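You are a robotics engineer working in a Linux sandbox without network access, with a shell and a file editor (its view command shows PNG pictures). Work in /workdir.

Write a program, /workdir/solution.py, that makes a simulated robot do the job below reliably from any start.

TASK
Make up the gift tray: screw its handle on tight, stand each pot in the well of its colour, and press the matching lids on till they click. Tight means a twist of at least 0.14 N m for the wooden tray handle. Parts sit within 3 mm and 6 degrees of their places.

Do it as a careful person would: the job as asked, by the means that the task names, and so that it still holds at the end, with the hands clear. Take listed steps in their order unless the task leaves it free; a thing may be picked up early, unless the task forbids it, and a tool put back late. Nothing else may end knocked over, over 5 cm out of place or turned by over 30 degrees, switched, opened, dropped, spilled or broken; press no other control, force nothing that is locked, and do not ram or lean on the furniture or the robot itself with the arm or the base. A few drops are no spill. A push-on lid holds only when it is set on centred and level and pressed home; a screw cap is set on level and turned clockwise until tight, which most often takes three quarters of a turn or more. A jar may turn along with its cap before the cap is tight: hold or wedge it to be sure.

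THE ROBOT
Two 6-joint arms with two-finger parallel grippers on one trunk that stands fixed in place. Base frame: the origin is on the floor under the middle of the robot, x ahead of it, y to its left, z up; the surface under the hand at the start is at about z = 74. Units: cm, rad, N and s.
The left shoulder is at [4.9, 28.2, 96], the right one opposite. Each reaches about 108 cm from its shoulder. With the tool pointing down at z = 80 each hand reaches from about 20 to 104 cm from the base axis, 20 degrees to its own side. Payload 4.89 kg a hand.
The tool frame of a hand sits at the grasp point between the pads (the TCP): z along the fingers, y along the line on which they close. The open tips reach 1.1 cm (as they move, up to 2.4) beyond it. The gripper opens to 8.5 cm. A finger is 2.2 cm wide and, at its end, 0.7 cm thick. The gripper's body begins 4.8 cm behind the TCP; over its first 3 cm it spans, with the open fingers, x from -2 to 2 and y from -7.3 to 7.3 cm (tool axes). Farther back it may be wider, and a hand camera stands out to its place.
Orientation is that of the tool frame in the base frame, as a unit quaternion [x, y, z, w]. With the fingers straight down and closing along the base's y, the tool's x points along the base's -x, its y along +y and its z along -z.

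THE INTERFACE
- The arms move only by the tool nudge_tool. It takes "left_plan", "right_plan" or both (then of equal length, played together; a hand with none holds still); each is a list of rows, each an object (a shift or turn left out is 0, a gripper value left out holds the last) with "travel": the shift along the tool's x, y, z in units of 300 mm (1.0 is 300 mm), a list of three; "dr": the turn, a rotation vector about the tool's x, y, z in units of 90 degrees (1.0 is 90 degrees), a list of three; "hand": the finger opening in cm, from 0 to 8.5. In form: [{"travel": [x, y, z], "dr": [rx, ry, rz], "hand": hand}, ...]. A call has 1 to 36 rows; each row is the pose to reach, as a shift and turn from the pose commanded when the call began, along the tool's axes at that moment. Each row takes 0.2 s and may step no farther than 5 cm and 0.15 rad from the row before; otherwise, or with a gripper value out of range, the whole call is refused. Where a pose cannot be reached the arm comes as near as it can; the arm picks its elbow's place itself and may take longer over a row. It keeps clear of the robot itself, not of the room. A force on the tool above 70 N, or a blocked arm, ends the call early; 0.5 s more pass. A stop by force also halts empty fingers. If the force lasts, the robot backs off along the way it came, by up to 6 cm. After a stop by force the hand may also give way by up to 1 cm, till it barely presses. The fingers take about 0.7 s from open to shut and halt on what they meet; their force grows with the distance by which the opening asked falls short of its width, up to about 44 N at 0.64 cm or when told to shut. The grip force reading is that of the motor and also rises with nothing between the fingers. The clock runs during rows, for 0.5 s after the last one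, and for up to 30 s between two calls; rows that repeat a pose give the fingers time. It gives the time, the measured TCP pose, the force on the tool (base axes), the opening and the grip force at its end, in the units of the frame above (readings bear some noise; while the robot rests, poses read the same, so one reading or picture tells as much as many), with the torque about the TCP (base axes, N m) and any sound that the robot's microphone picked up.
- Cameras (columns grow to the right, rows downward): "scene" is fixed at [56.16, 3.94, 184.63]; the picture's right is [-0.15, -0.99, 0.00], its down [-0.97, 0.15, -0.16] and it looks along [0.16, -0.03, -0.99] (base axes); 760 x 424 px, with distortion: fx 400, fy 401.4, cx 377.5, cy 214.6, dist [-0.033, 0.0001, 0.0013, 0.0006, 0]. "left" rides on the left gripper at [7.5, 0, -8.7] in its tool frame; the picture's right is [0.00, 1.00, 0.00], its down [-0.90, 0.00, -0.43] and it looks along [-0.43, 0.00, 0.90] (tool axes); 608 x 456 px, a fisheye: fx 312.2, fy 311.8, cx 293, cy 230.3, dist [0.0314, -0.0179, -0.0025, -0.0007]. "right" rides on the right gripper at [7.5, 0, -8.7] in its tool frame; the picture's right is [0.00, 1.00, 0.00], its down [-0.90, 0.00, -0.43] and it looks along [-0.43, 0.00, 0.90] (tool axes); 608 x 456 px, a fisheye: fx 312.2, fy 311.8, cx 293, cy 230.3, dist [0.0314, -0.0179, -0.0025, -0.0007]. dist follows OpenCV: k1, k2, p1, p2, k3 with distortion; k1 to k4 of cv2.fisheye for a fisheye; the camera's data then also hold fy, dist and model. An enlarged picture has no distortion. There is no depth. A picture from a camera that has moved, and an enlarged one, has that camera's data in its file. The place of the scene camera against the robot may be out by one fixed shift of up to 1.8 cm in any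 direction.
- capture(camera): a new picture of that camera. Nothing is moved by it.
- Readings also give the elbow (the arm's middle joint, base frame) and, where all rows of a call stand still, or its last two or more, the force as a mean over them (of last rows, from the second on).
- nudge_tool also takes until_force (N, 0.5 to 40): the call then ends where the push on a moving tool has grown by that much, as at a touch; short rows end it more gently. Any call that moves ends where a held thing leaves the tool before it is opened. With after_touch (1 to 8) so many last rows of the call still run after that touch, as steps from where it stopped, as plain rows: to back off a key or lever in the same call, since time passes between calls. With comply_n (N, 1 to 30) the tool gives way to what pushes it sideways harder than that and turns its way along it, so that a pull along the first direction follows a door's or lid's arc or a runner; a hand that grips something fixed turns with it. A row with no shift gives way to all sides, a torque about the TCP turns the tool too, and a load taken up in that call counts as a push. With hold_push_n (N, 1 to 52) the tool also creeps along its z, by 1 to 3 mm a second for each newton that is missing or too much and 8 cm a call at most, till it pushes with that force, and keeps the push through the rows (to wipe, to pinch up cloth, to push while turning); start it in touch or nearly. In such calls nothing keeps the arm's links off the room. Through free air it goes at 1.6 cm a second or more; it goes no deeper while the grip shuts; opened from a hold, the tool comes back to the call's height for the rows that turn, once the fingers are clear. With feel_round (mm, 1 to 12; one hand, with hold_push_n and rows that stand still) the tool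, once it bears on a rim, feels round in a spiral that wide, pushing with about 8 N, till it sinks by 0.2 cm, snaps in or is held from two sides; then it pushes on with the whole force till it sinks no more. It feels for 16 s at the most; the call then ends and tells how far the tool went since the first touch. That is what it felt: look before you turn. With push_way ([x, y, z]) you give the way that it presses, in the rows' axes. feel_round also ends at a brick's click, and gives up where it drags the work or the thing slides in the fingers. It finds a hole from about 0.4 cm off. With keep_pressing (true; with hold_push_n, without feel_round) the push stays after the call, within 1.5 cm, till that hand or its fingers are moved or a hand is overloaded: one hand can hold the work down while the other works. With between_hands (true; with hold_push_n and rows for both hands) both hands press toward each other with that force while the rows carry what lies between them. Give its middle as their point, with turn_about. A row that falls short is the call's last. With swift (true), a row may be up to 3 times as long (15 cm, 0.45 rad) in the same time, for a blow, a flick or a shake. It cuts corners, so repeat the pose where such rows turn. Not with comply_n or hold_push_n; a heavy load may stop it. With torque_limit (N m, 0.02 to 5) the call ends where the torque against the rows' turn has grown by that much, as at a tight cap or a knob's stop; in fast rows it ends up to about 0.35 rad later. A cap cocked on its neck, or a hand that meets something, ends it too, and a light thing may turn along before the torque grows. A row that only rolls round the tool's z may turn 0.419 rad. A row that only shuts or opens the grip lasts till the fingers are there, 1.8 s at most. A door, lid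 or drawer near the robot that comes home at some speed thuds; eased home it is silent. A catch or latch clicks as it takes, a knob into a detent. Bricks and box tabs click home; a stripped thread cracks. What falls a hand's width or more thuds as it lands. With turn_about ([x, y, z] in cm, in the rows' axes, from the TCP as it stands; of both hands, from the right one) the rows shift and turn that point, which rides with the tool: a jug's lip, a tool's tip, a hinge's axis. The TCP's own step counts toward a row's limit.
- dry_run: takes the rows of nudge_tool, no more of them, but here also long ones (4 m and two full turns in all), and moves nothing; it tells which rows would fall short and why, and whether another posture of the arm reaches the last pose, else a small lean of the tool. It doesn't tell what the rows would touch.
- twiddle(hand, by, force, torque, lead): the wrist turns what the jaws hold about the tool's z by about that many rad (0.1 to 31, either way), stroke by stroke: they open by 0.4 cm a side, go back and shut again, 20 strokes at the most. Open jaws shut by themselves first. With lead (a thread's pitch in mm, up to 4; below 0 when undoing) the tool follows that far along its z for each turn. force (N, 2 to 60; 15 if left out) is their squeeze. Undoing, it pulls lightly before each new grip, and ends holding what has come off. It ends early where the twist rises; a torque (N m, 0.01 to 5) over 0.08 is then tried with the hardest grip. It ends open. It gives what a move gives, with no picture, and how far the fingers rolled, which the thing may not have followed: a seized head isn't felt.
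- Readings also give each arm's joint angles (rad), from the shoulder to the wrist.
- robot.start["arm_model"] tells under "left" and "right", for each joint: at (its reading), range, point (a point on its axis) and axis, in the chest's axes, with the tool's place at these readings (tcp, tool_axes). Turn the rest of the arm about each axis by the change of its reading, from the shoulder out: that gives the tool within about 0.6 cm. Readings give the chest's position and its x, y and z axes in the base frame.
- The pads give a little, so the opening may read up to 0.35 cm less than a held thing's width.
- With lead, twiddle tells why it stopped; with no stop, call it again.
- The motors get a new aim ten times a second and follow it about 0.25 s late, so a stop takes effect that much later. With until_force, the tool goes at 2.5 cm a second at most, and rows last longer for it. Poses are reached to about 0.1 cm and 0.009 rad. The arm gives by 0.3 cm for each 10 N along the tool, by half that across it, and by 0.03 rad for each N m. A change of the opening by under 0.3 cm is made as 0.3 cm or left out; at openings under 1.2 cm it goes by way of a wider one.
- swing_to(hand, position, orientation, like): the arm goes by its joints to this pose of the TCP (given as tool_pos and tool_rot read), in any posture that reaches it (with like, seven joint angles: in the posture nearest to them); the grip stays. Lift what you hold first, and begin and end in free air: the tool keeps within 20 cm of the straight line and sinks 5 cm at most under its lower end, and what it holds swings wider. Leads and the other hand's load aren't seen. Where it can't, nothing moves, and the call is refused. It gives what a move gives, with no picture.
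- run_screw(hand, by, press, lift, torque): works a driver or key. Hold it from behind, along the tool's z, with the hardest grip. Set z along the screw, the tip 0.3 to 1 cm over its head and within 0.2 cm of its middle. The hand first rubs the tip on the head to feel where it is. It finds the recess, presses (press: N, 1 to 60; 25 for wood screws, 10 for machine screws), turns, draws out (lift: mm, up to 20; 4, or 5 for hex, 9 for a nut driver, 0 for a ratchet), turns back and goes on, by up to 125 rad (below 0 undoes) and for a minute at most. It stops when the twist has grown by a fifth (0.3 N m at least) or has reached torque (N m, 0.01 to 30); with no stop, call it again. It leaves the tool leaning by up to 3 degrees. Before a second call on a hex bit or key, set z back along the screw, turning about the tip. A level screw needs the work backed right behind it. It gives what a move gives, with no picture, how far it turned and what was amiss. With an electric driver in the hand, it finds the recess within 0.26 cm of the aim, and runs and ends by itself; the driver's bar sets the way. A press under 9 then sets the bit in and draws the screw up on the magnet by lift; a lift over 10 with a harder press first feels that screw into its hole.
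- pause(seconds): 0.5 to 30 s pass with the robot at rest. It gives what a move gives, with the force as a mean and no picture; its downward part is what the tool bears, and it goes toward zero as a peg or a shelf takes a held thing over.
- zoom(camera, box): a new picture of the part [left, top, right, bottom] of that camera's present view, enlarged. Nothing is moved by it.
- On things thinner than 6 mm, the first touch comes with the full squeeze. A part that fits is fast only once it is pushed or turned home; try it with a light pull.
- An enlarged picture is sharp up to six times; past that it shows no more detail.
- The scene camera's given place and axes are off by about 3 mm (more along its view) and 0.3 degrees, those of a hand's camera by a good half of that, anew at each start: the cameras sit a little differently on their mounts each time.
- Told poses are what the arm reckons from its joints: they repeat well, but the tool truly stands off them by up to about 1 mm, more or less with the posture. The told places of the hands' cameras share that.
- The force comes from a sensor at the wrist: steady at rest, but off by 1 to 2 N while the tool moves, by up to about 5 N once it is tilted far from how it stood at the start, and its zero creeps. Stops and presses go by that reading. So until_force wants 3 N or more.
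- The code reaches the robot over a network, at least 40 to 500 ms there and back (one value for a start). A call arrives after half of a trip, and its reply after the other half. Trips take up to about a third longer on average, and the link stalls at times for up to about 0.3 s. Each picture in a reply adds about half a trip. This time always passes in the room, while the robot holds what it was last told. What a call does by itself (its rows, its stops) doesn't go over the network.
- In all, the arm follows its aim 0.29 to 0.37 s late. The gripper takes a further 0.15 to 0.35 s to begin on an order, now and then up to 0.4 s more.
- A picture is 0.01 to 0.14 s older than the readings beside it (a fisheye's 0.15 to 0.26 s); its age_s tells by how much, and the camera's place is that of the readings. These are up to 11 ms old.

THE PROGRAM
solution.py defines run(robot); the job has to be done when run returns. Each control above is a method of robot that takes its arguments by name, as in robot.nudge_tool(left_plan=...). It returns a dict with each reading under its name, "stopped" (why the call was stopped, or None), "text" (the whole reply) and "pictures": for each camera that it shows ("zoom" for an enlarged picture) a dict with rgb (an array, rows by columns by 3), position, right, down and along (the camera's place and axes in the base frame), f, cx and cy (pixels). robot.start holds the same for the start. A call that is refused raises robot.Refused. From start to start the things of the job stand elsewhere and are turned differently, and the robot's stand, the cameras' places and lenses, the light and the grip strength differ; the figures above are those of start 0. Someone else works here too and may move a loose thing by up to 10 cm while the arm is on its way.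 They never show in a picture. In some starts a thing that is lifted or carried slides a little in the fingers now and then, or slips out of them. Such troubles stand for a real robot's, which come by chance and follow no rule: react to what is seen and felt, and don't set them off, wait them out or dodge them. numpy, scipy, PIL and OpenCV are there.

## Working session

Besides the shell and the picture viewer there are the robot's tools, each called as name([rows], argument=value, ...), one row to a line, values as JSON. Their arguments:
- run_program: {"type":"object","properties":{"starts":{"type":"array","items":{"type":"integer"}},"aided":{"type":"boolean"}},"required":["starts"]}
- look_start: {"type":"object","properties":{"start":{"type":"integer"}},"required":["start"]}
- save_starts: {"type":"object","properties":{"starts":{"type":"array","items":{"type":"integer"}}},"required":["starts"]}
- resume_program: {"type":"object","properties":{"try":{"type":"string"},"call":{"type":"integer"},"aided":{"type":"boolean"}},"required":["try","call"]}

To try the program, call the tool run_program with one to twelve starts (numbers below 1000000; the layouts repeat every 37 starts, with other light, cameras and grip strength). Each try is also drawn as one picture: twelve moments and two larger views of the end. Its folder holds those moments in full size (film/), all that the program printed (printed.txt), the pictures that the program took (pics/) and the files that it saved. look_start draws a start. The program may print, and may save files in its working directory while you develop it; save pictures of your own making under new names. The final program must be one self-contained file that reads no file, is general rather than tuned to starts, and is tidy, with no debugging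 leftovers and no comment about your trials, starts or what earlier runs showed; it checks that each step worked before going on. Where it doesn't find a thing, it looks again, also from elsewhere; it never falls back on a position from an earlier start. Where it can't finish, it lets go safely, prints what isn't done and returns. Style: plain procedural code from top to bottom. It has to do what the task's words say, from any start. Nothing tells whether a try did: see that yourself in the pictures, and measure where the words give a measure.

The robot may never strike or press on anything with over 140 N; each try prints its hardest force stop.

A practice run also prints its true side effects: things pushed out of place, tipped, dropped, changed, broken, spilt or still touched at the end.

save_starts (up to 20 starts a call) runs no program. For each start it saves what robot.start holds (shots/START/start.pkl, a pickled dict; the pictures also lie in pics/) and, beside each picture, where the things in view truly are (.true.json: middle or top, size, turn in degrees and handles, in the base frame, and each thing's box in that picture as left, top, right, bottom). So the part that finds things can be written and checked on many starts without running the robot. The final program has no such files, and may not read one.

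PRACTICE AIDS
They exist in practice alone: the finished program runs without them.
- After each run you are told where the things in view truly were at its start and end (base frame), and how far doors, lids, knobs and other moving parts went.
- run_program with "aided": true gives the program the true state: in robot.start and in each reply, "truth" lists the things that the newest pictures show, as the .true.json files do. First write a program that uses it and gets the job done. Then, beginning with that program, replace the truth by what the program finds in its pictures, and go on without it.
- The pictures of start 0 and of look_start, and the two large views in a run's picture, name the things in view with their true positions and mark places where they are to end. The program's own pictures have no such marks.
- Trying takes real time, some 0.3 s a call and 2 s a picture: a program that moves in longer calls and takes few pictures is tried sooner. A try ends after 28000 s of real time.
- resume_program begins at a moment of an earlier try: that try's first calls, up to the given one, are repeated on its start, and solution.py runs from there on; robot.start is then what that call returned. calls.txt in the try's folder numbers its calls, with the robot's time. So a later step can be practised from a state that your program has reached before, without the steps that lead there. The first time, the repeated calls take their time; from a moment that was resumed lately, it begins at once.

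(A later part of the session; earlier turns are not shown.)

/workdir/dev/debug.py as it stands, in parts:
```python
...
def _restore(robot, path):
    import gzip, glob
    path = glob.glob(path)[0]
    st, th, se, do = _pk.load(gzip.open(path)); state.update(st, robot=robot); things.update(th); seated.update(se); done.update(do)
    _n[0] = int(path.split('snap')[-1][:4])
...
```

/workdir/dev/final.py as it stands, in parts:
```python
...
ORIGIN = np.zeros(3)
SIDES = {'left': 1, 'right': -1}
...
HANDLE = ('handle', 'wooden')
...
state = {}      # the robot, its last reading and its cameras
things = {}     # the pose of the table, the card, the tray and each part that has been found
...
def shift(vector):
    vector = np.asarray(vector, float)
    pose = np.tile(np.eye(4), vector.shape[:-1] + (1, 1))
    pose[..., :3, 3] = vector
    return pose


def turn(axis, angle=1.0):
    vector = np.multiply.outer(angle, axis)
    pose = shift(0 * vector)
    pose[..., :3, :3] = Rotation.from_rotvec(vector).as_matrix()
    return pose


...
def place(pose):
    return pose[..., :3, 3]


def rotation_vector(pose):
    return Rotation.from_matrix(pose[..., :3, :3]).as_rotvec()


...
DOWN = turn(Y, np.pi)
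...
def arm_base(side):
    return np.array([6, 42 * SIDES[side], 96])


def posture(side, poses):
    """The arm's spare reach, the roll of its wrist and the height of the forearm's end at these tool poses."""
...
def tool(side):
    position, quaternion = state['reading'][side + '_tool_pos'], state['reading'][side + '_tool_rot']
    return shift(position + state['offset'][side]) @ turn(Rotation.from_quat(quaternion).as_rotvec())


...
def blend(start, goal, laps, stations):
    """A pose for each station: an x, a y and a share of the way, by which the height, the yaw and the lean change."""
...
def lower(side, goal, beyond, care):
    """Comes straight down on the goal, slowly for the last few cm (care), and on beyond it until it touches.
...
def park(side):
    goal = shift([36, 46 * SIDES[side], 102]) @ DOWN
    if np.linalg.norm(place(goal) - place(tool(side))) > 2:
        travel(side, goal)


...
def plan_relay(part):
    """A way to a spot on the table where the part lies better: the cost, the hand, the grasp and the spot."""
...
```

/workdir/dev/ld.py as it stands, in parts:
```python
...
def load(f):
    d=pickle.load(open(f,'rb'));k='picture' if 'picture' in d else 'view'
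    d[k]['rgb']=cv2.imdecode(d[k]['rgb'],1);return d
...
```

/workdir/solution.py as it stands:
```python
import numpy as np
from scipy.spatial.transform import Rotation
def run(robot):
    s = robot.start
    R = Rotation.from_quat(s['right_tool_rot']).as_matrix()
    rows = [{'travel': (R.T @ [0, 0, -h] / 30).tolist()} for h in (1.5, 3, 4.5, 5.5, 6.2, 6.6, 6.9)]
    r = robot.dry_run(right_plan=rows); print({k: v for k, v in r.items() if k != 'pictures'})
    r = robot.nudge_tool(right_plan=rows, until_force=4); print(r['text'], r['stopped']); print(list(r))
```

```bash
cd /workdir; cat src/5_job.py
```

```text
# ---------------------------------------------------------------- planning

def fingertip(tilt, gap=0):
    """The pose of a hand whose lowest edge rests on the origin."""
    return DOWN @ turn(Y, tilt) @ shift([1.1 * np.sign(tilt), 0, -finger_reach(gap)])


def grasps(kind, last):
    """Tool poses in a part's own frame, each with a cost. Only some suit the last move, that to its seat."""
    def grasp(height, tilt, bite, roll=0.0):
        return (shift(height * Z) @ DOWN @ turn(Y, np.radians(tilt)) @ turn(Z, roll)
                @ shift((bite - finger_reach(WIDTH[kind])) * Z))

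    if kind == 'handle':
        tilts = (-55, -45, -65) if last else (-90, -70, -110, -55, 110, 125, 135, -45, 90)
        options = [(grasp(8.55, tilt, bite), 0.1 * rank + 2 * (bite < 0.5))
                   for rank, tilt in enumerate(tilts) for bite in (0.85, 0.3)]
        return options + [(grasp(0.85, tilt, 0.8), 4) for tilt in (-110, -90, -70, 70, 90, 110) if not last]
    tilts = (0, 8, -8, 15, -15, 22, -22, 30)
    if kind == 'pot':
        options = [(grasp(3.3, tilt, 1.25), max(tilt / 38, -tilt / 19)) for tilt in tilts]
        if not last:
            options += [(grasp(height, tilt, bite), cost) for tilt in range(-135, 136, 15)
                        for height, bite, cost in ((2.6, 1.1, 1), (3.4, 0.5, 2.5))]
            options += [(grasp(2.12, 90, 1.0, roll), 4) for roll in (np.pi / 2, -np.pi / 2)]
        return options
    options = []
    for tilt in np.radians(tilts if last else tilts + (45, -45, 56, 60, 64)):
        slope = abs(np.sin(tilt))
        corner = np.sign(tilt) * (1.1 - 0.8 * slope - slope ** 2)
        options.append((shift([corner, 0, 0.17]) @ fingertip(tilt, WIDTH[kind]), max(1.5 * tilt, -3 * tilt)))
    return options + [(shift(LENGTH[kind] * Z) @ DOWN @ pose, cost) for pose, cost in options if not last]


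def ways_to_take(part, source, last):
    """The ways to take hold of a part in this pose, the cheapest first: the cost, the hand and the grasp."""
    ways = []
    for side, (grasp, cost) in itertools.product(SIDES, grasps(part[0], last)):
        room_cost, spin = best_pose(side, source @ SPINS @ grasp, OPENING[part[0]], [part])
        ways.append((cost + room_cost, side, SPINS[spin] @ grasp))
    return sorted((way for way in ways if way[0] < np.inf), key=lambda way: way[0])


def best_way(part, ways, target):
    """Of these ways to take a part, the cheapest that also serves to put it down in the target pose."""
    best = np.inf, None, None
    for cost, side, grasp in ways:
        if cost < best[0]:
            cost += best_pose(side, target @ SPINS @ grasp, OPENING[part[0]], [part])[0]
            best = min(best, (cost, side, grasp), key=lambda way: way[0])
    return best


def way_to_seat(part, source):
    return best_way(part, ways_to_take(part, source, True), seat(part))


def free_spots(part, stances):
    """Poses on the bare table for a part to wait in, the roomiest and handiest first."""
    grid = shift(place(things['table']) + [(x, y, 0) for x in np.arange(4, 40, 3) for y in np.arange(-39, 40, 3)])
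    poses = (grid[:, None] @ stances).reshape(-1, 4, 4)
    inside = room_on_table(placed(poses, OUTLINE[part[0]])).min(1)
    room = clearances(shift(-7 * Z) @ poses, OUTLINE[part[0]], [part])[:, 2:].min(1)
    reach = np.max([np.linalg.norm(place(poses) - arm_base(side), axis=1) for side in SIDES], 0)
    order = np.argsort(np.maximum(reach - 85, 0) / 5 + apart(poses, things[part]) / 30
                       - np.minimum(room, 5) - np.minimum(inside, 7) / 2)
    return poses[order[(room[order] > 1.2) & (inside[order] > 3)]][:60 * len(stances)]


def plan_relay(part):
    """A way to a spot on the table where the part lies better: the cost, the hand, the grasp and the spot."""
    ways, options = ways_to_take(part, things[part], False), []
    for rank, stances in enumerate(STANCES[part[0]]):
        if options or rank and slant(stances[0]) > slant(things[part]) + 0.8:
            break
        for spot in free_spots(part, stances):
            cost, side, grasp = best_way(part, ways, spot)
            if cost < np.inf:
                cost += 50 if rank else way_to_seat(part, spot)[0]
            if cost < np.inf:
                options.append((cost, side, grasp, spot))
            if len(options) == 12:
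                break
    return min(options, key=lambda option: option[0], default=(np.inf, None, None, None))


# ---------------------------------------------------------------- handling

def pick_up(side, part, grasp):
    kind = part[0]
    park(other(side))
    travel(side, things[part] @ grasp)
    set_fingers(side, OPENING[kind])
    see_part(side, look(side, whole(part)), part, 1.8)
    goal = things[part] @ grasp
    follow(side, [shift((place(tool(side))[2] - place(goal)[2]) * Z) @ goal])
    if (lower(side, goal, 0, 0.4) or 0) > 0.3:
        raise RuntimeError('the fingers met something above the %s %s' % part[::-1])
    see_part(side, look(side, whole(part)), part, 0.6)
    if apart(things[part] @ grasp, tool(side)) > 0.15:
        follow(side, [things[part] @ grasp], touch=4)
    by_its_ends = abs(grasp[2, 1]) > 0.5
    set_fingers(side, SQUEEZE[kind] - 0.35 * by_its_ends)
    if not holds(side, kind):
        raise RuntimeError('the fingers missed the %s %s' % part[::-1])
    held = np.linalg.inv(tool(side)) @ things[part]
    loads[side] = part, shift(-middle_of(kind, held)[1] * Y) @ held
    seated.discard(part)


def target_of(part):
    if part[0] == 'lid':
        return things['pot', part[1]] @ shift((SEAT_HEIGHT['lid'] - SEAT_HEIGHT['pot']) * Z)
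    return seat(part)


def pose_to_put(side, target):
    """The tool pose that puts the held part into the target pose, or None where the hand has no room."""
    part, held = loads[side]
    poses = target @ SPINS @ np.linalg.inv(held)
    cost, spin = best_pose(side, poses, OPENING[part[0]], [part])
    return poses[spin] if cost < np.inf else None


def let_go(side):
    part = unload(side)
    set_fingers(side, OPENING[part[0]])
    if part == HANDLE:
        follow(side, [tool(side) @ shift(-4 * Z)])


def lay_down(side, spots):
    """Puts the held part on the first of these spots that leaves the hand room, or else right below."""
    goals = (pose_to_put(side, spot) for spot in spots)
    goal = next((goal for goal in goals if goal is not None), None)
    if goal is None:
        goal = shift((TABLE_TOP - whole(*in_hand(side)[0])[..., 2].min()) * Z) @ tool(side)
    travel(side, shift(CARRY_HEIGHT * Z) @ goal)
    lower(side, goal, 1.2, place(tool(side))[2] - place(goal)[2])
    let_go(side)


def pose_to_seat(side):
    goal = pose_to_put(side, target_of(loads[side][0]))
    if goal is None:
        raise RuntimeError('there is no room to set down the %s %s' % loads[side][0][::-1])
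    return goal


def set_down(side):
    """Sets the held part on its seat, and lets go once it has sunk all the way."""
    part = loads[side][0]
    kind = part[0]
    for ahead, aside in ((0, 0), (0.15, 0), (-0.15, 0), (0, 0.15), (0, -0.15), (0.3, 0), (-0.3, 0)):
        goal = pose_to_seat(side)
        if kind == 'lid':
            travel(side, goal @ shift([-3.5, 0, -2.6]))
            picture = look(side, whole(*in_hand(side)[0]), whole(('pot', part[1])))
            see_load(side, picture)
            see_part(side, picture, ('pot', part[1]), 0.9)
        else:
            travel(side, shift(HOVER[kind] * Z) @ goal)
            picture = look(side, whole(*in_hand(side)[0]), whole(part, seat(part))[0], placed(things['tray'], DOTS))
            see_load(side, picture)
            see_tray(side, picture)
        goal = pose_to_seat(side)
        goal = shift(ahead * np.cross(Z, goal[:3, 1]) + aside * goal[:3, 1]) @ goal
        travel(side, shift(HOVER[kind] * Z) @ goal)
        height = lower(side, goal, 0.8, 1.8)
        if height is None or height > (0.7 if part == HANDLE else 0.45):
            continue
        if part == HANDLE:
            see_load(side, look(side, whole(*in_hand(side)[0])))
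        if part != HANDLE or apart(in_hand(side)[0][1], seat(part)) < 1:
            let_go(side)
            return
    raise RuntimeError('the %s %s does not go down into its place' % part[::-1])


def check_seat(side, part):
    """Looks whether a part that was let go sits in its place."""
    target = target_of(part)
    travel(side, tool(side))
    picture = look(side, whole(part, target))
    pose, score = match(picture, LOOKS[part[0]], target, level(0.9) + [(Z, 0.3)])
    things[part] = shift((place(pose) - place(target)) * [1, 1, 0]) @ target
    if score < 0.28 or apart(pose, target) > (0.7 if part == HANDLE else 0.35):
        raise RuntimeError('the %s %s does not sit in its place' % part[::-1])
    seated.add(part)


def bring(part):
    """Takes a part to its seat, by way of spots on the table where no one grasp serves both ends."""
    if not ways_to_take(part, seat(part), True):
        raise RuntimeError('the place of the %s %s is not free' % part[::-1])
    for _ in range(5):
        plans = [(*way_to_seat(part, things[part]), None)]
        if plans[0][0] > 12:
            plans.append(plan_relay(part))
        cost, side, grasp, spot = min(plans, key=lambda plan: plan[0])
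        if cost == np.inf:
            break
        pick_up(side, part, grasp)
        if spot is None:
            set_down(side)
            check_seat(side, part)
            return
        lay_down(side, [spot])
        find_closely(part)
    raise RuntimeError('there is no way to bring the %s %s to its place' % part[::-1])


def screw_tight():
    """One hand holds the tray down by its rim while the other screws the handle home."""
    rim = things['tray'] @ turn(Z, np.radians(np.arange(22.5, 360, 45))) @ shift(11.3 * X) @ turn(Z, np.pi)
    over_knob = shift(9.5 * Z) @ SPINS @ DOWN
    options = []
    for side in SIDES:
        fingertips = rim[(rim[:, 1, 3] - things['tray'][1, 3]) * SIDES[side] < -3] @ fingertip(np.radians(-30))
        hold_cost, k = best_pose(other(side), shift(0.5 * Z) @ fingertips, 0)
        cost, spin = best_pose(side, things['tray'] @ over_knob, OPENING['handle'], [HANDLE])
        options.append((cost + hold_cost / 4, side, fingertips[k], over_knob[spin]))
    cost, side, hold, grasp = min(options, key=lambda option: option[0])
    if cost == np.inf:
        raise RuntimeError('the handle is out of reach')
    holder = other(side)
    park(side)
    set_fingers(holder, 0)
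    travel(holder, hold)
    height = lower(holder, hold, 0.8, 0.8)
    if height is None or height > 0.6:
        raise RuntimeError('the rim of the tray is not where it was')
    press(holder, 20)
    set_fingers(side, OPENING['handle'] + 0.6)
    travel(side, shift(4.5 * Z) @ things['tray'] @ grasp)
    see_tray(side, look(side, placed(things['tray'], TRAY_NEAR)))
    goal = things['tray'] @ grasp
    follow(side, [shift(4.5 * Z) @ goal])
    if lower(side, goal, 0, 0.2) is not None:
        raise RuntimeError('the fingers met something above the handle')
    stops = 0
    for _ in range(8):
        reply = act('twiddle', hand=side, by=12, force=15, torque=0.25, lead=0.8)
        stops = stops + 1 if 'torque asked' in str(reply['stopped']) else 0
        if stops == 2:
            break
    set_fingers(side, OPENING['handle'] + 0.6)
    follow(side, [shift(5 * Z) @ tool(side)])
    park(side)
    follow(holder, [shift(5 * Z) @ tool(holder)])
    if stops < 2:
        seated.discard(HANDLE)
        raise RuntimeError('the handle does not get tight')


def press_home(part):
    """Presses on the middle of a lid with the shut fingers, harder and harder, until it clicks."""
    top = things[part] @ shift(LENGTH['lid'] * Z)
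    options = []
    for side, tilt in itertools.product(SIDES, np.radians((0, 10, -10, 20, -20, 30))):
        poses = top @ SPINS @ fingertip(tilt)
        cost, spin = best_pose(side, poses, 0, [part, ('pot', part[1])])
        options.append((cost + 2 * abs(tilt) + apart(tool(side), top) / 10, side, poses[spin]))
    cost, side, goal = min(options, key=lambda option: option[0])
    if cost == np.inf:
        raise RuntimeError('the %s lid is out of reach' % part[1])
    park(other(side))
    set_fingers(side, 0)
    travel(side, goal)
    height = lower(side, goal, 0.8, 0.6)
    for force in (12, 20, 30, 40, 52):
        if part not in done and height is not None and height < 0.6:
            press(side, force)
    follow(side, [shift(3 * Z) @ tool(side)])
    if part not in done:
        seated.discard(part)
        raise RuntimeError('the %s lid does not click' % part[1])


def fit_part(part):
    state['part'] = part
    if part not in seated:
        bring(part)
    if part == HANDLE:
        screw_tight()
    elif part[0] == 'lid' and part not in done:
        press_home(part)
    done.add(part)


def clear_hands():
    """Puts down whatever is still held, opens the fingers and takes both arms away."""
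    for side in SIDES:
        if side in loads:
            part = loads[side][0]
            lay_down(side, np.vstack([free_spots(part, stances) for stances in STANCES[part[0]]]))
        if finger_gap(side) < OPENING['pot'] - 0.3:
            set_fingers(side, OPENING['pot'])
        park(side)


def take_stock(doubtful):
    """Finds everything anew, and looks closely at the parts that may not lie as they seem to from afar."""
    clear_hands()
    survey()
    for side in SIDES:
        if side not in state['calibrated']:
            calibrate(side)
    for part in PARTS:
        if part not in seated and (part in doubtful or part not in things):
            find_closely(part)
    if apart(things[HANDLE], seat(HANDLE)) < 0.7 and slant(things[HANDLE]) < 0.3:
        things[HANDLE] = seat(HANDLE)
        seated.add(HANDLE)


def run(robot):
    for record in (state, things, loads, seated, done):
        record.clear()
    cameras = ('scene', *SIDES)
    state.update(robot=robot, reading=robot.start, part=HANDLE, asked={}, before={}, calibrated=set(),
                 random=np.random.default_rng(0), tints={side: [] for side in SIDES},
                 offset={camera: ORIGIN for camera in cameras}, error={camera: np.eye(4) for camera in cameras},
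                 lens={camera: posed(robot.start['pictures'][camera]) for camera in cameras})
    for side in SIDES:
        state['lens'][side]['mount'] = np.linalg.inv(tool(side)) @ state['lens'][side]['pose']

    failures, stock_taken = Counter(), False
    while len(done) < len(PARTS) and failures.total() < 30 and max(failures.values(), default=0) < 10:
        waiting = [part for part in PARTS if part not in done]
        part = min((part for part in waiting if part[0] == waiting[0][0]), key=lambda part: failures[part] // 3)
        try:
            if not stock_taken:
                take_stock({HANDLE, *failures})
                stock_taken = True
            fit_part(part)
        except (RuntimeError, robot.Refused) as trouble:
            print('Trying again:', trouble)
            failures[part] += 1
            stock_taken = False
        except LookupError as trouble:
            print('Giving up:', trouble)
            break

    for _ in range(3):
        try:
            clear_hands()
            break
        except (RuntimeError, robot.Refused) as trouble:
            print('While letting go:', trouble)
    undone = ['%s %s' % part[::-1] for part in PARTS if part not in done]
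    print('Not done: ' + ', '.join(undone) if undone else 'The gift tray is made up.')
```

```bash
cd /workdir; ls runs | tail; cat dev/debug.py; cat dev/exp8.py; cat dev/build.sh; cat dev/sum.py
```

```text
017_start6
017_start7
017_start8
018_start6
018_start9
019_start10
019_start5
020_start11
020_start7
021_start11


# ======== development logging (not part of the final program)
import pickle as _pk, time as _tm, sys as _sys, traceback as _tb
_log = open('log.txt', 'w'); _n = [0, 0]; _t0 = _tm.time()
def _say(*a):
    print(*a, file=_log); _log.flush()
def _fmt(p):
    return '%s z%s' % (np.round(place(p), 2).tolist(), np.round(p[:3, 2], 3).tolist())
_act = act
def act(control, **k):
    r = _act(control, **k); _n[0] += 1
    side = k.get('hand') or k.get('camera') or ('left' if 'left_plan' in k else 'right')
    if control in ('zoom', 'capture'):
        pic = list(r['pictures'].values())[0]; pic['n'] = _n[0]
        if 'truth' in r: pic['truth'] = r['truth']
        return r
    who = [f.name for f in _tb.extract_stack()[-5:-1]]
    _say('  #%d' % _n[0], r['time_s'], '/'.join(who[-3:]), side, r[side + '_tool_pos'], 'F', r[side + '_contact_force'], 'gap', r[side + '_finger_gap'], r[side + '_gripper_force'],
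         r.get('heard', ''), r.get('fingers rolled', ''), (r['stopped'] or '')[:110])
    return r
_match = match
def match(picture, shape, pose, *a, **k):
    t = _tm.time(); out, score = _match(picture, shape, pose, *a, **k)
    who = _sys._getframe(1).f_code.co_name
    if 'n' in picture and shape is not DOT:
        _say('  match #%d' % picture['n'], who, 'score %.2f' % score, _fmt(out), 'moved', np.round(place(out) - place(pose), 2).tolist(), '%.1fs' % (_tm.time() - t))
        im = np.ascontiguousarray((255 * (picture['rgb'][:, :, ::-1] / 255.) ** .7).astype(np.uint8))
        pts = contour(picture, shape, out)[0]
        if len(pts):
            for u in project(picture, placed(out, pts)):
                cv2.circle(im, tuple(np.round(np.clip(u, -999, 9999) * 8).astype(int).tolist()), 10, (0, 255, 255), -1, cv2.LINE_AA, 3)
        _n[1] += 1
        cv2.imwrite('m%04d_%03d_%s.jpg' % (picture['n'], _n[1], who), im)
        _pk.dump(dict(picture=dict(picture, rgb=cv2.imencode('.png', picture['rgb'])[1]), pose=pose, out=out, score=score, things=dict(things), loads=dict(loads), seated=set(seated),
                      tools={s: tool(s) for s in SIDES}), open('m%04d_%03d_%s.pk' % (picture['n'], _n[1], who), 'wb'))
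    return out, score
_read_view = read_view
def read_view(view):
    before = dict(things); _read_view(view)
    im = (255 * (np.clip(view['rgb'][:, :, ::-1], 0, 255) / 255.) ** .7).astype(np.uint8).copy()
    for n, p in things.items():
        sh = {'tray': TRAY, 'table': TABLE, 'card': CARD}.get(n) if isinstance(n, str) else LOOKS[n[0]]
        pts = contour(view, sh, p)[0][::3]
        if len(pts):
            for u in project(view, placed(p, pts)): cv2.circle(im, tuple(np.round(u * 8).astype(int).tolist()), 6, (0, 255, 255), -1, cv2.LINE_AA, 3)
        if not isinstance(n, str) and n not in seated: cv2.putText(im, n[1], tuple((project(view, place(p)) + [-15, 38]).astype(int).tolist()), 0, .6, (255, 0, 255), 2)
    cv2.imwrite('view%04d.jpg' % _n[0], im)
    _pk.dump(dict(view=dict(view, edges=None, rgb=cv2.imencode('.png', np.clip(view['rgb'] + .5, 0, 255).astype(np.uint8))[1]), before=before, things=dict(things), seated=set(seated), state={k: v for k, v in state.items() if k in ('wells', 'palette')}), open('view%04d.pk' % _n[0], 'wb'))
    _say('VIEW #%d' % _n[0], 'missing', [p for p in PARTS if p not in things])
def _wrap(name):
    f = globals()[name]
    def g(*a, **k):
        _say(name.upper(), *[x for x in a if isinstance(x, (str, tuple))], 'real %.0f' % (_tm.time() - _t0))
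        try:
            return f(*a, **k)
        except Exception as e:
            if not hasattr(e, 'said'):
                e.said = 1; _say('TROUBLE #%d in' % _n[0], name, repr(e))
            raise
    globals()[name] = g
for _name in ('survey', 'calibrate', 'fit_part', 'pick_up', 'set_down', 'check_seat', 'screw_tight', 'press_home', 'clear_hands', 'lay_down', 'find_closely'):
    _wrap(_name)
_fit_part = fit_part
def fit_part(part):
    st = {k: v for k, v in state.items() if k != 'robot' and not isinstance(k, tuple)}
    st['reading'] = {k: v for k, v in st['reading'].items() if k != 'pictures'}
    st['lens'] = {k: dict(v, rgb=np.broadcast_to(np.uint8(0), v['rgb'].shape).copy()[..., :1]) for k, v in st['lens'].items()}
    import gzip; _pk.dump((st, things, seated, done), gzip.open('snap%04d_%s_%s.gz' % (_n[0], *part), 'wb'))
    _fit_part(part)
def _restore(robot, path):
    import gzip, glob
    path = glob.glob(path)[0]
    st, th, se, do = _pk.load(gzip.open(path)); state.update(st, robot=robot); things.update(th); seated.update(se); done.update(do)
    _n[0] = int(path.split('snap')[-1][:4])
def _tilt(g): return None if g is None else 'tilt %.0f%s' % (np.degrees(np.arccos(-g[2, 2])) * np.sign(g[2, 0]), ' ends' * bool(abs(g[2, 1]) > .5))
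_way_to_seat, _plan_relay = way_to_seat, plan_relay
def way_to_seat(part, source):
    r = _way_to_seat(part, source)
    if _sys._getframe(1).f_code.co_name == 'bring': _say('  plan', part, 'cost %.1f' % r[0], r[1], _tilt(r[2]))
    return r
def plan_relay(part):
    r = _plan_relay(part)
    _say('  relay', part, 'cost %.1f' % r[0], r[1], _tilt(r[2]), None if r[3] is None else _fmt(r[3]))
    return r
_fit_anyhow = fit_anyhow
def fit_anyhow(pictures, tint, kind, point):
    t = _tm.time(); pose, score = _fit_anyhow(pictures, tint, kind, point)
    mid = middle_of(kind, pose); ims = []
    true = [(x['name'], x['centre'], x['tilt']) for x in pictures[0].get('truth', []) if np.linalg.norm(np.array(x['centre']) - mid) < 2.5]
    _say('FOUND #%d' % _n[0], kind, 'score %.2f' % score, np.round(mid, 2).tolist(), 'slant %.0f' % np.degrees(slant(pose)), true, '%.0fs' % (_tm.time() - t))
    for p in pictures:
        im = np.ascontiguousarray((255 * (p['rgb'][:, :, ::-1] / 255.) ** .7).astype(np.uint8))
        front, above = facing(p, kind, mid, pose[:3, 2]); strokes, marks = SKETCH[kind]
        for u in project(p, placed(front, strokes[marks * above >= 0, 0])):
            cv2.circle(im, tuple(np.round(np.clip(u, -999, 9999) * 8).astype(int).tolist()), 12, (0, 255, 255), -1, cv2.LINE_AA, 3)
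        ims.append(cv2.resize(im, (int(500 * im.shape[1] / im.shape[0]), 500), interpolation=cv2.INTER_AREA))
    cv2.imwrite('f%04d_%s.jpg' % (_n[0], kind), np.hstack(ims))
    _pk.dump(dict(pics=[dict(p, rgb=cv2.imencode('.png', p['rgb'])[1]) for p in pictures], tint=tint, kind=kind, point=point, pose=pose, score=score, things=dict(things), seated=set(seated),
                  part=state.get('sought'), state={k: state[k] for k in ('wells', 'palette', 'tints')}), open('f%04d_%s.pk' % (_n[0], kind), 'wb'))
    return pose, score
_find_closely = find_closely
def find_closely(part):
    state['sought'] = part; _find_closely(part)
_run = run
def run(robot):
    _run(robot)
    _say('END real %.0f' % (_tm.time() - _t0), state['reading']['time_s'], state['offset'], {k: (np.round(place(v), 3), np.round(rotation_vector(v), 4)) for k, v in state['error'].items()})

# ======== practice only: drops on purpose, to try the recovery
_set_down = set_down
def set_down(side):
    part = loads[side][0]
    if DROPS.get(part):
        r, a, z = DROPS[part].pop(0)
        base = 0 if part == HANDLE else state['wells'][part[1]] * np.pi / 4
        if part == HANDLE:
            v = np.linalg.inv(things['tray'])[:3, :3] @ (place(tool(side)) - place(things['tray'])); base = np.arctan2(v[1], v[0])
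        goal = pose_to_put(side, things['tray'] @ turn(Z, base + a) @ shift([r, 0, z - 76]))
        if goal is not None:
            travel(side, goal); _say('DROP', part, r, a, z)
            asked = state['asked'][side]; set_fingers(side, WIDTH[part[0]] + 0.5); unload(side)
            follow(side, [shift(3 * Z) @ tool(side)])
            raise RuntimeError('dropped on purpose')
    _set_down(side)
_fit = fit_part
class _Stop(Exception): pass
def fit_part(part):
    if part == STOP: raise _Stop
    _fit(part)
_run2 = run
def run(robot):
    global DROPS, STOP
    y = round(float(robot.start['left_tool_pos'][0]), 2)
    DROPS, STOP = PLANS(y)
    _say('PLAN', y, DROPS)
    try: _run2(robot)
    except _Stop: pass
#!/bin/sh
cd /workdir; cat src/[0-9]*.py > dev/final.py
if [ "$1" = final ]; then cp dev/final.py solution.py; else cat dev/final.py dev/debug.py > solution.py; fi
python3 -m py_compile solution.py && wc -l dev/final.py
import sys,re,glob
for run in sys.argv[1:]:
  for R in sorted(glob.glob(f'/workdir/runs/{run}*')):
    L=open(R+'/log.txt').read().splitlines();out=[];cur=''
    for l in L:
        if l.startswith('FIT_PART'): m=re.findall(r"'(\w+)'",l);out.append(' | '+m[0][0].upper()+m[1][:3])
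        elif l.startswith('  plan'): m=l.split();out.append(':'+m[5][0]+(m[-1] if 'tilt' in l else ''))
        elif l.startswith('PLAN_RELAY'): out.append(' RELAY')
        elif 'set_down/lower' in l: out.append('.')
        elif 'home/press' in l: out.append('!' if 'snap' in l else ',')
        elif 'snap' in l: out.append('[snap %s]'%l.split()[0])
        elif 'thud' in l: out.append('[thud %s]'%l.split()[0])
        elif l.startswith('TROUBLE'): out.append(' {'+l.split()[1]+' '+l[l.index('(')+2:-2][:90]+'}')
        elif l.startswith('VIEW') and 'missing []' not in l: out.append(' <'+l[5:l.index('{')][:90]+'>')
        elif re.search(r'g/screw_tight (left|right)',l): out.append(' tw'+l.split(' gap ')[1].split()[2])
        elif l.startswith('END'): out.append(' '+' '.join(l.split()[:4]))
    print(R.split('/')[-1],''.join(out))
```

```bash
cd /workdir; grep -n "TROUBLE\|missed" runs/020_start11/log.txt runs/020_start11/printed.txt | head -20; ls runs/020_start11 | head -20; ls runs/021*
```

```text
runs/020_start11/log.txt:347:TROUBLE #257 in fit_part RuntimeError('dropped on purpose')
runs/020_start11/log.txt:445:TROUBLE #340 in fit_part RuntimeError('dropped on purpose')
runs/020_start11/log.txt:508:TROUBLE #391 in fit_part RuntimeError('dropped on purpose')
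runs/020_start11/log.txt:568:TROUBLE #445 in set_down RuntimeError('the blue lid slipped out of the fingers')
runs/020_start11/log.txt:671:TROUBLE #527 in fit_part RuntimeError('dropped on purpose')
runs/020_start11/log.txt:699:TROUBLE #552 in pick_up RuntimeError('the fingers missed the black lid')
runs/020_start11/log.txt:732:TROUBLE #582 in pick_up RuntimeError('the fingers missed the black lid')
runs/020_start11/log.txt:769:TROUBLE #616 in fit_part RuntimeError('dropped on purpose')
runs/020_start11/log.txt:879:TROUBLE #714 in fit_part RuntimeError('dropped on purpose')
runs/020_start11/printed.txt:8:Trying again: the fingers missed the black lid
runs/020_start11/printed.txt:9:Trying again: the fingers missed the black lid
calls.txt
f0044_handle.jpg
f0044_handle.pk
f0272_lid.jpg
f0272_lid.pk
f0297_lid.jpg
f0297_lid.pk
f0355_lid.jpg
f0355_lid.pk
f0406_lid.jpg
f0406_lid.pk
f0432_lid.jpg
f0432_lid.pk
f0461_lid.jpg
f0461_lid.pk
f0541_lid.jpg
f0541_lid.pk
f0570_lid.jpg
f0570_lid.pk
f0600_lid.jpg
calls.txt
film
film.png
printed.txt
solution.py
```

```bash
cd /workdir; sed -n 680,770p runs/020_start11/log.txt | cut -c1-220; grep -n "^54[6-9]\|^55[0-2]" runs/020_start11/calls.txt | cut -c1-600; cat runs/021_start11/printed.txt | cut -c1-600
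```

```text
  #537 1119.5 look_at/travel/follow left [70.23, 11.68, 93.66] F [1.6, 0.3, 0.5] gap 8.52 0.0   
  #539 1124.6 look_at/travel/follow left [72.04, 16.07, 93.65] F [-0.2, -0.1, 0.5] gap 8.52 0.0   
  #540 1125.8 look_at/travel/follow left [72.3, 16.67, 93.55] F [-0.9, 0.2, 0.9] gap 8.52 0.0   
FOUND #541 lid score 0.65 [74.89, 12.73, 74.61] slant 180 [] 4s
FIT_PART ('lid', 'black') real 960
  plan ('lid', 'black') cost inf None None
  relay ('lid', 'black') cost 53.0 right tilt -116 [67.6, 15.91, 76.54] z[0.466, 0.807, 0.362]
PICK_UP right ('lid', 'black') real 961
  #542 1136.3 park/travel/follow left [37.64, 44.75, 102.18] F [0.0, -0.5, 0.2] gap 8.52 0.2   
  #543 1137.1 park/travel/follow left [36.03, 46.01, 101.99] F [0.3, 0.2, -0.7] gap 8.52 0.1   
  #544 1142.1 pick_up/travel/follow right [61.46, -6.38, 84.84] F [-0.4, 0.3, 0.2] gap 5.92 0.1   
  #545 1145.1 pick_up/travel/follow right [74.12, 13.51, 83.02] F [0.3, -0.6, 0.2] gap 5.92 0.1   
  #546 1145.9 pick_up/travel/follow right [74.23, 13.44, 82.99] F [-0.4, -0.2, 0.3] gap 5.92 0.1   
  #547 1147.3 g/pick_up/set_fingers right [74.16, 13.37, 83.0] F [-0.2, 0.3, 0.7] gap 6.52 0.1   
  match #548 see_part score 0.58 [74.71, 12.78, 75.22] z[-0.0, -0.0, -1.0] moved [-0.18, 0.05, 0.0] 0.0s
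  #549 1148.3 g/pick_up/follow right [74.09, 13.42, 82.97] F [-1.0, 0.1, 0.7] gap 6.52 0.0   
  #550 1151.0 pick_up/lower/follow right [74.05, 13.51, 77.67] F [-0.4, 0.1, 0.9] gap 6.52 0.0   
  match #551 see_part score 0.65 [74.76, 12.83, 75.22] z[-0.0, -0.0, -1.0] moved [0.05, 0.05, 0.0] 0.0s
  #552 1152.8 g/pick_up/set_fingers right [74.05, 13.51, 77.68] F [-0.4, -0.1, 1.1] gap 4.92 0.2   
TROUBLE #552 in pick_up RuntimeError('the fingers missed the black lid')
CLEAR_HANDS real 975
  #553 1154.4 g/clear_hands/set_fingers right [74.05, 13.51, 77.68] F [-0.4, 0.1, 1.3] gap 6.04 0.1   
  #554 1155.5 park/travel/follow right [74.06, 13.53, 82.96] F [-0.1, -0.1, -0.5] gap 6.04 0.1   
  #555 1160.5 park/travel/follow right [48.84, -26.18, 94.15] F [0.7, 0.4, 0.2] gap 6.04 0.0   
  #556 1163.3 park/travel/follow right [35.99, -46.04, 102.12] F [0.5, -0.1, 0.8] gap 6.04 0.1   
SURVEY real 980
VIEW #560 missing []
FIND_CLOSELY ('lid', 'black') real 983
  #561 1166.4 find_closely/inspect/set_fingers left [36.04, 46.01, 101.98] F [0.2, -0.5, 0.2] gap 8.52 0.0   
  #562 1170.8 look_at/travel/follow left [77.84, 11.6, 94.05] F [0.0, -1.1, -0.1] gap 8.52 0.0   
  #563 1171.6 look_at/travel/follow left [77.7, 11.45, 94.06] F [-0.2, -0.3, -0.1] gap 8.52 0.0   
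  #565 1175.0 look_at/travel/follow left [70.28, 11.77, 93.49] F [1.2, 0.4, 0.4] gap 8.52 0.1   
  #566 1175.8 look_at/travel/follow left [70.2, 11.8, 93.61] F [1.1, -0.1, -0.4] gap 8.52 0.1   
  #568 1180.9 look_at/travel/follow left [72.12, 16.02, 93.6] F [0.1, -0.5, 0.5] gap 8.52 0.0   
  #569 1182.1 look_at/travel/follow left [72.37, 16.71, 93.6] F [0.1, 0.3, 1.1] gap 8.52 0.0   
FOUND #570 lid score 0.65 [74.88, 12.77, 74.61] slant 180 [] 4s
FIT_PART ('lid', 'black') real 998
  plan ('lid', 'black') cost inf None None
  relay ('lid', 'black') cost 53.0 right tilt -116 [67.6, 15.91, 76.54] z[0.466, 0.807, 0.362]
PICK_UP right ('lid', 'black') real 999
  #571 1192.6 park/travel/follow left [37.45, 44.66, 101.92] F [0.2, -0.1, -0.4] gap 8.52 0.0   
  #572 1193.4 park/travel/follow left [35.98, 45.92, 102.02] F [0.6, -0.8, 0.1] gap 8.52 0.0   
  #573 1198.4 pick_up/travel/follow right [61.45, -6.35, 84.8] F [-0.6, 0.0, 1.3] gap 6.04 0.0   
  #574 1201.3 pick_up/travel/follow right [73.79, 13.08, 82.95] F [-0.1, -0.4, 0.0] gap 6.04 0.1   
  #575 1202.1 pick_up/travel/follow right [73.78, 13.07, 82.93] F [0.0, -0.2, 0.2] gap 6.04 0.1   
  #576 1203.5 g/pick_up/set_fingers right [73.85, 13.14, 82.95] F [0.0, -0.8, 1.0] gap 6.52 0.0   
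  match #577 see_part score 0.60 [74.73, 12.79, 75.22] z[-0.0, -0.0, -1.0] moved [-0.15, 0.02, 0.0] 0.0s
  #578 1204.5 g/pick_up/follow right [73.85, 13.13, 82.97] F [0.1, -0.2, 1.1] gap 6.52 0.1   
  #579 1205.3 pick_up/lower/follow right [73.88, 13.23, 82.74] F [-0.7, -0.5, 0.9] gap 6.52 0.0   
  match #580 see_part score 0.61 [74.7, 12.79, 75.22] z[-0.0, -0.0, -1.0] moved [-0.03, 0.0, 0.0] 0.0s
  #581 1206.3 g/pick_up/follow right [73.93, 13.19, 82.63] F [0.4, -0.2, 1.7] gap 6.52 0.0   
  #582 1207.9 g/pick_up/set_fingers right [73.9, 13.21, 82.63] F [0.2, -0.6, 0.5] gap 4.92 0.1   
TROUBLE #582 in pick_up RuntimeError('the fingers missed the black lid')
CLEAR_HANDS real 1010
  #583 1209.5 g/clear_hands/set_fingers right [73.9, 13.21, 82.63] F [0.5, -0.6, 0.8] gap 6.04 0.2   
  #584 1210.4 park/travel/follow right [73.92, 13.23, 82.95] F [0.3, -0.2, 0.2] gap 6.04 0.2   
  #585 1215.4 park/travel/follow right [48.66, -26.2, 95.72] F [0.4, 0.6, 1.0] gap 6.04 0.2   
  #586 1218.3 park/travel/follow right [35.93, -45.99, 102.18] F [0.5, 0.8, -0.4] gap 6.04 0.0   
SURVEY real 1015
VIEW #590 missing []
FIND_CLOSELY ('lid', 'black') real 1018
  #591 1221.2 find_closely/inspect/set_fingers left [36.01, 45.98, 101.99] F [0.5, -0.4, -0.8] gap 8.52 0.1   
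  #592 1225.7 look_at/travel/follow left [77.72, 11.46, 93.76] F [0.1, 0.7, 0.0] gap 8.52 0.0   
  #593 1226.5 look_at/travel/follow left [77.7, 11.3, 93.97] F [-0.6, 0.0, -0.5] gap 8.52 0.0   
  #595 1229.8 look_at/travel/follow left [70.2, 12.07, 93.71] F [1.8, 0.0, -0.2] gap 8.52 0.1   
  #596 1230.6 look_at/travel/follow left [70.14, 11.96, 93.57] F [0.5, -0.1, 0.5] gap 8.52 0.1   
  #598 1235.8 look_at/travel/follow left [72.36, 16.34, 93.56] F [-0.1, 0.0, 0.0] gap 8.52 0.1   
  #599 1237.0 look_at/travel/follow left [72.57, 16.8, 93.58] F [-0.2, 0.4, 0.4] gap 8.52 0.0   
FOUND #600 lid score 0.64 [74.87, 12.77, 74.61] slant 180 [] 4s
FIT_PART ('lid', 'white') real 1033
  plan ('lid', 'white') cost 2.9 right tilt 30
PICK_UP right ('lid', 'white') real 1034
  #601 1246.4 park/travel/follow left [37.63, 44.71, 102.14] F [0.8, -0.8, 0.4] gap 8.52 0.0   
  #602 1247.2 park/travel/follow left [36.02, 46.07, 102.05] F [0.7, 0.0, -0.3] gap 8.52 0.0   
  #603 1252.5 pick_up/travel/follow right [78.89, -31.28, 83.51] F [-0.5, 0.6, 0.3] gap 6.04 0.1   
  #604 1254.7 pick_up/travel/follow right [94.53, -25.87, 83.27] F [0.3, -0.3, 0.3] gap 6.04 0.0   
  #605 1256.4 g/pick_up/set_fingers right [94.52, -25.87, 83.25] F [0.0, -0.3, 0.1] gap 6.52 0.1   
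  match #606 see_part score 0.65 [94.35, -25.74, 74.0] z[0.0, 0.0, 1.0] moved [-0.52, 0.59, 0.0] 0.0s
  #607 1257.3 g/pick_up/follow right [93.93, -25.39, 83.28] F [0.1, -0.4, 0.0] gap 6.52 0.1   
  #608 1261.0 pick_up/lower/follow right [94.03, -25.27, 76.54] F [0.5, 0.0, 0.8] gap 6.52 0.0   
  match #609 see_part score 0.55 [94.35, -25.71, 74.0] z[0.0, 0.0, 1.0] moved [0.0, 0.03, 0.0] 0.0s
  #610 1262.9 g/pick_up/set_fingers right [94.03, -25.26, 76.56] F [0.5, 0.0, 1.1] gap 5.44 19.2   
  #611 1264.2 set_down/travel/follow right [94.02, -25.28, 78.53] F [0.6, -0.4, -0.2] gap 5.44 19.0   
  #612 1269.2 set_down/travel/follow right [94.53, -1.95, 83.17] F [0.6, 0.4, 0.5] gap 5.44 19.0   
  #613 1272.9 set_down/travel/follow right [85.17, 9.83, 82.83] F [1.3, -0.1, -0.2] gap 5.44 18.5   
  #614 1273.7 set_down/travel/follow right [85.24, 9.93, 82.97] F [0.1, -0.6, -0.4] gap 5.44 19.5   
DROP ('lid', 'white') 9.4 0 80.4
  #615 1275.1 bring/set_down/set_fingers right [85.24, 9.93, 82.97] F [0.5, -0.4, 0.0] gap 5.96 0.1   
  #616 1276.0 bring/set_down/follow right [85.25, 9.88, 85.92] F [0.8, -1.0, -0.2] gap 5.96 0.0   
TROUBLE #616 in fit_part RuntimeError('dropped on purpose')
CLEAR_HANDS real 1060
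546:546 1145.9 s nudge_tool
547:547 1147.3 s nudge_tool
548:548 1147.4 s zoom
549:549 1148.3 s nudge_tool
550:550 1151.0 s nudge_tool
551:551 1151.1 s zoom
552:552 1152.8 s nudge_tool
{'stopped': None, 'text': 'every row is in reach', 'every row is in reach': ''}
time_s: 1151.9
left_tool_pos: [36.02, 45.98, 101.98]
left_tool_rot: [0.003, 1.0, 0.003, 0.0]
left_contact_force: [0.0, -1.0, 0.1]
left_torque: [0.14, 0.0, 0.0]
left_finger_gap: 8.52
left_gripper_force: 0.1
left_joint angles: [-0.586, -0.531, 0.0, 2.267, 1.74, 1.576, -0.592]
left_elbow: [-11.5, 29.5, 132.73]
right_tool_pos: [74.13, 13.43, 76.07]
right_tool_rot: [0.782, -0.328, 0.489, 0.204]
right_contact_force: [0.2, -0.2, 1.1]
right_torque: [0.09, 0.16, 0.11]
right_finger_gap: 6.52
right_gripper_force: 0.2
right_joint angles: [0.778, 1.4, 0.0, 0.606, 2.007, 2.688, -1.569]
right_elbow: [35.31, -12.11, 103.19]
right joints allow a turn about the tool's z of: [2.094, 0.0]
chest position: [-0.0, 0.02, 96.01]
chest axes: [[1.0, 0.0, 0.0], [0.0, 1.0, 0.0], [0.0, 0.0, 1.0]] None
['stopped', 'text', 'time_s', 'left_tool_pos', 'left_tool_rot', 'left_contact_force', 'left_torque', 'left_finger_gap', 'left_gripper_force', 'left_joint angles', 'left_elbow', 'right_tool_pos', 'right_tool_rot', 'right_contact_force', 'right_torque', 'right_finger_gap', 'right_gripper_force', 'right_joint angles', 'right_elbow', "right joints allow a turn about the tool's z of", 'chest position', 'chest axes', 'pictures']
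```

```bash
cd /workdir; cat runs/021_start11/solution.py; python3 -c "
import pickle
s=pickle.load(open('shots/0/start.pkl','rb'))
for j in s['arm_model']['right']['joints'] if 'joints' in s['arm_model']['right'] else s['arm_model']['right'].items(): print(j)
"; ls runs/020_start11/snap*
```

```text
import numpy as np
from scipy.spatial.transform import Rotation
def run(robot):
    s = robot.start
    R = Rotation.from_quat(s['right_tool_rot']).as_matrix()
    rows = [{'travel': (R.T @ [0, 0, -h] / 30).tolist()} for h in (1.5, 3, 4.5, 5.5, 6.2, 6.6, 6.9)]
    r = robot.dry_run(right_plan=rows); print({k: v for k, v in r.items() if k != 'pictures'})
    r = robot.nudge_tool(right_plan=rows, until_force=4); print(r['text'], r['stopped']); print(list(r))
('at', [0.0391, 0.13945, 0.0, 1.73172, 1.87012, 1.57097, 0.0391])
('range', [[-2.96706, 2.96706], [-1.65806, 1.95477], [0.0, 0.0], [0.03491, 2.86234], [-1.15192, 4.76475], [-2.96706, 2.96706], [-3.05433, 3.05433]])
('point', [[6.0, -42.0, 0.0], [5.46, -28.21, 0.0], [5.46, -28.21, 0.0], [11.88, -41.07, 42.09], [49.29, -39.61, 30.49], [48.8, -26.92, 30.49], [58.78, -26.53, 20.48]])
('axis', [[0.0, 0.0, 1.0], [-0.0391, 0.9992, 0.0], [0.0, 0.0, 0.0], [-0.0391, 0.9992, 0.0], [0.0391, -0.9992, 0.0], [-0.9992, -0.0391, 0.0011], [-0.0011, -0.0002, -1.0]])
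('slides', [False, False, False, False, False, False, False])
('tcp', [58.76, -26.53, 6.27])
('tool_axes', [[-1.0, 0.0, 0.0011], [0.0, 1.0, -0.0002], [-0.0011, -0.0002, -1.0]])
runs/020_start11/snap0044_handle_wooden.gz
runs/020_start11/snap0081_pot_purple.gz
runs/020_start11/snap0111_pot_yellow.gz
runs/020_start11/snap0137_pot_blue.gz
runs/020_start11/snap0155_pot_red.gz
runs/020_start11/snap0173_pot_black.gz
runs/020_start11/snap0190_pot_white.gz
runs/020_start11/snap0207_pot_orange.gz
runs/020_start11/snap0223_pot_green.gz
runs/020_start11/snap0241_lid_purple.gz
runs/020_start11/snap0272_lid_purple.gz
runs/020_start11/snap0325_lid_yellow.gz
runs/020_start11/snap0355_lid_yellow.gz
runs/020_start11/snap0378_lid_blue.gz
runs/020_start11/snap0406_lid_blue.gz
runs/020_start11/snap0461_lid_blue.gz
runs/020_start11/snap0485_lid_red.gz
runs/020_start11/snap0512_lid_black.gz
runs/020_start11/snap0541_lid_black.gz
runs/020_start11/snap0570_lid_black.gz
runs/020_start11/snap0600_lid_white.gz
runs/020_start11/snap0648_lid_white.gz
runs/020_start11/snap0698_lid_orange.gz
runs/020_start11/snap0737_lid_orange.gz
runs/020_start11/snap0761_lid_green.gz
runs/020_start11/snap0788_lid_black.gz
```

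```bash
cd /workdir; dev/build.sh; cat >> solution.py <<'EOF'

_act3 = act
def act(control, **k):
    r = _act3(control, **k)
    if control == 'nudge_tool':
        print(len(k['right_plan']), [np.round(np.array(x['travel']) * 30, 2).tolist() for x in k['right_plan']], np.round(k['right_plan'][-1]['dr'], 4))
        print({a: b for a, b in r.items() if a not in ('pictures', 'text') and not a.startswith('left')})
    return r
def run(robot):
    _restore(robot, '/workdir/runs/020_start11/snap0570*')
    state['reading'] = robot.start
    state['part'] = ('lid', 'black')
    cost, side, grasp, spot = plan_relay(('lid', 'black'))
    things['lid', 'black'][:2, 3] = [74.73, 12.79]
    goal = things['lid', 'black'] @ grasp
    print(np.round(goal, 3), np.round(tool('right'), 3), posture('right', goal), posture('right', tool('right')))
    print(lower('right', goal, 0, 0.4))
    print(lower('right', goal, 0, 0.4))
EOF
```

```text
1330 dev/final.py
```

resume_program(try="020_start11", call=578)

```text
start 11: the program ran to its end; ended at 1207 s after 2 calls; force stops 0; side effects: none; picture: runs/022_start11/film.png
truly, at the start (base frame, cm): wooden gift tray middle [84.8, 0.3, 75.7], turned -97.0 degrees; red band pot middle [81.8, 27.5, 76.1], turned -109.0 degrees; blue band pot middle [91.0, 35.1, 76.1], turned 75.0 degrees; yellow band pot middle [65.1, 16.0, 76.1], turned 73.0 degrees; purple band pot middle [66.2, 35.9, 76.1], turned 88.0 degrees; green band pot middle [75.6, 36.0, 76.1], turned 77.0 degrees; orange band pot middle [63.4, 23.9, 76.1], turned -73.0 degrees; white band pot middle [101.0, 26.2, 76.1], turned 61.0 degrees; black band pot middle [65.4, 6.5, 76.1], turned -28.0 degrees; red pot lid middle [80.2, -31.9, 74.6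], turned -33.0 degrees; blue pot lid middle [85.4, -22.7, 74.6], turned 172.0 degrees; yellow pot lid middle [96.0, -39.1, 74.6], turned -7.0 degrees; purple pot lid middle [84.9, -40.9, 74.6], turned 101.0 degrees; green pot lid middle [70.0, -19.2, 74.6], turned 93.0 degrees; orange pot lid middle [78.1, -21.5, 74.6], turned -90.0 degrees; white pot lid middle [94.4, -25.7, 74.6], turned -47.0 degrees
truly, at the end (base frame, cm): wooden gift tray middle [84.6, 0.4, 75.7], turned -96.0 degrees; red band pot middle [76.2, 1.5, 76.8], turned -170.0 degrees; blue band pot middle [77.9, -4.9, 76.8], turned 93.0 degrees; yellow band pot middle [83.6, -8.1, 76.8], turned 44.0 degrees; purple band pot middle [90.0, -6.2, 76.8], turned 90.0 degrees; green band pot middle [93.0, -0.5, 76.8], turned 179.0 degrees; orange band pot middle [91.2, 5.7, 76.8], turned 22.0 degrees; white band pot middle [85.6, 8.8, 76.8], turned 84.0 degrees; black band pot middle [79.4, 7.1, 76.8], turned -74.0 degrees; red pot lid middle [76.2, 1.5, 78.6], turned -63.0 degrees; blue pot lid middle [77.9, -4.9, 78.6], turned -91.0 degrees; yellow pot lid middle [83.6, -8.1, 78.6], turned 135.0 degrees; purple pot lid middle [90.0, -6.2, 78.6], turned 146.0 degrees; green pot lid middle [70.0, -19.2, 74.6], turned 93.0 degrees; orange pot lid middle [78.1, -21.5, 74.6], turned -90.0 degrees; white pot lid middle [94.4, -25.7, 74.6], turned -47.0 degrees
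[[ 0.314 -0.698  0.643 74.102]
 [-0.306 -0.716 -0.628 13.402]
 [ 0.899  0.    -0.438 76.03 ]
 [ 0.     0.     0.     1.   ]] [[ 3.1500e-01 -7.0200e-01  6.3900e-01  7.3881e+01]
 [-3.1400e-01 -7.1200e-01 -6.2800e-01  1.3094e+01]
 [ 8.9600e-01 -2.0000e-03 -4.4400e-01  8.2839e+01]
 [ 0.0000e+00  0.0000e+00  0.0000e+00  1.0000e+00]] (np.float64(4.1104862570975484), np.float64(1.615813086064705), np.float64(86.23393375232097)) (np.float64(4.983245579962343), np.float64(1.6065594638807645), np.float64(93.24970562366347))
7 [[-1.37, -0.37, 0.61], [-2.71, -0.37, 1.28], [-4.06, -0.36, 1.95], [-5.4, -0.36, 2.61], [-5.77, -0.36, 2.8], [-5.95, -0.36, 2.88], [-6.13, -0.36, 2.97]] [ 0.0024  0.0043 -0.0029]
{'stopped': None, 'time_s': 1206.4, 'right_tool_pos': [73.99, 13.14, 82.72], 'right_tool_rot': [0.786, -0.323, 0.488, 0.2], 'right_contact_force': [0.6, -0.2, 0.7], 'right_torque': [0.05, 0.16, 0.06], 'right_finger_gap': 6.52, 'right_gripper_force': 0.1, 'right_joint angles': [0.777, 1.276, 0.0, 0.691, 1.998, 2.681, -1.604], 'right_elbow': [34.5, -12.98, 108.28], 'right hand out of reach, approached as far as the arm can': "row 1 (row 1: the arm would meet the robot's body; short by 1.4 cm and 0.0 rad)", "right joints allow a turn about the tool's z of": [2.094, 0.0], 'chest position': [-0.0, 0.02, 96.01], 'chest axes': [[1.0, 0.0, -0.0001], [0.0, 1.0, 0.0], [0.0001, 0.0, 1.0]]}
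None
7 [[-1.42, -0.27, 0.52], [-2.76, -0.27, 1.18], [-4.11, -0.27, 1.85], [-5.45, -0.26, 2.51], [-5.6, -0.26, 2.59], [-5.78, -0.26, 2.68], [-5.96, -0.26, 2.77]] [ 0.0034  0.0039 -0.0023]
{'stopped': None, 'time_s': 1207.3, 'right_tool_pos': [73.99, 13.14, 82.74], 'right_tool_rot': [0.786, -0.323, 0.488, 0.2], 'right_contact_force': [0.3, -0.4, 0.9], 'right_torque': [0.08, 0.15, 0.11], 'right_finger_gap': 6.52, 'right_gripper_force': 0.0, 'right_joint angles': [0.777, 1.276, 0.0, 0.691, 1.998, 2.681, -1.604], 'right_elbow': [34.5, -12.98, 108.28], 'right hand out of reach, approached as far as the arm can': "row 1 (row 1: the arm would meet the robot's body; short by 1.5 cm and 0.017 rad)", "right joints allow a turn about the tool's z of": [2.094, 0.0], 'chest position': [-0.0, 0.02, 96.01], 'chest axes': [[1.0, 0.0, 0.0], [0.0, 1.0, 0.0], [0.0, 0.0, 1.0]]}
None
```

```bash
cd /workdir; dev/build.sh final; cat >> solution.py <<'EOF'

def run(robot):
    state.update(robot=robot, reading=robot.start, offset={s: ORIGIN for s in SIDES})
    rng = np.random.default_rng(1)
    state['asked'] = {}
    state['part'] = HANDLE
    park('left')
    out = []
    side = 'right'
    while len(out) < 260:
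        p = [rng.uniform(55, 95), rng.uniform(-5, 45), rng.uniform(75, 84)]
        yaw = rng.uniform(0, 6.28)
        goal = shift(p) @ turn(Z, yaw) @ turn(Y, rng.uniform(-1.15, 1.15)) @ DOWN
        spare, roll, fore = posture(side, goal)
        mirror = np.array([1, SIDES[side], 1])
        wrist = (place(goal) - arm_base(side)) * mirror - 24.2 * goal[:3, 2] * mirror
        heading = np.arctan2(wrist[1], wrist[0]) + np.arcsin(13.4 / np.hypot(*wrist[:2]))
        if spare < 0.5 or abs(roll) > 2.6 or fore < 85.5 or heading > -0.5: continue
        start = tool(side)
        path = blend(start, goal, 0, np.linspace([*place(start)[:2], 0], [*place(goal)[:2], 1], 12))[1:]
        path[:-1, 2, 3] = np.maximum(path[:-1, 2, 3], 95)
        rows = [{'travel': (place(row) / 30).tolist(), 'dr': (rotation_vector(row) / (np.pi / 2)).tolist()} for row in np.linalg.inv(start) @ path]
        try:
            text = robot.dry_run(right_plan=rows)['text']
        except robot.Refused as e:
            text = 'REFUSED ' + str(e)
        out.append((heading, spare, fore, roll, text))
    import pickle; pickle.dump(out, open('probe.pk', 'wb'))
EOF
```

```text
1330 dev/final.py
```

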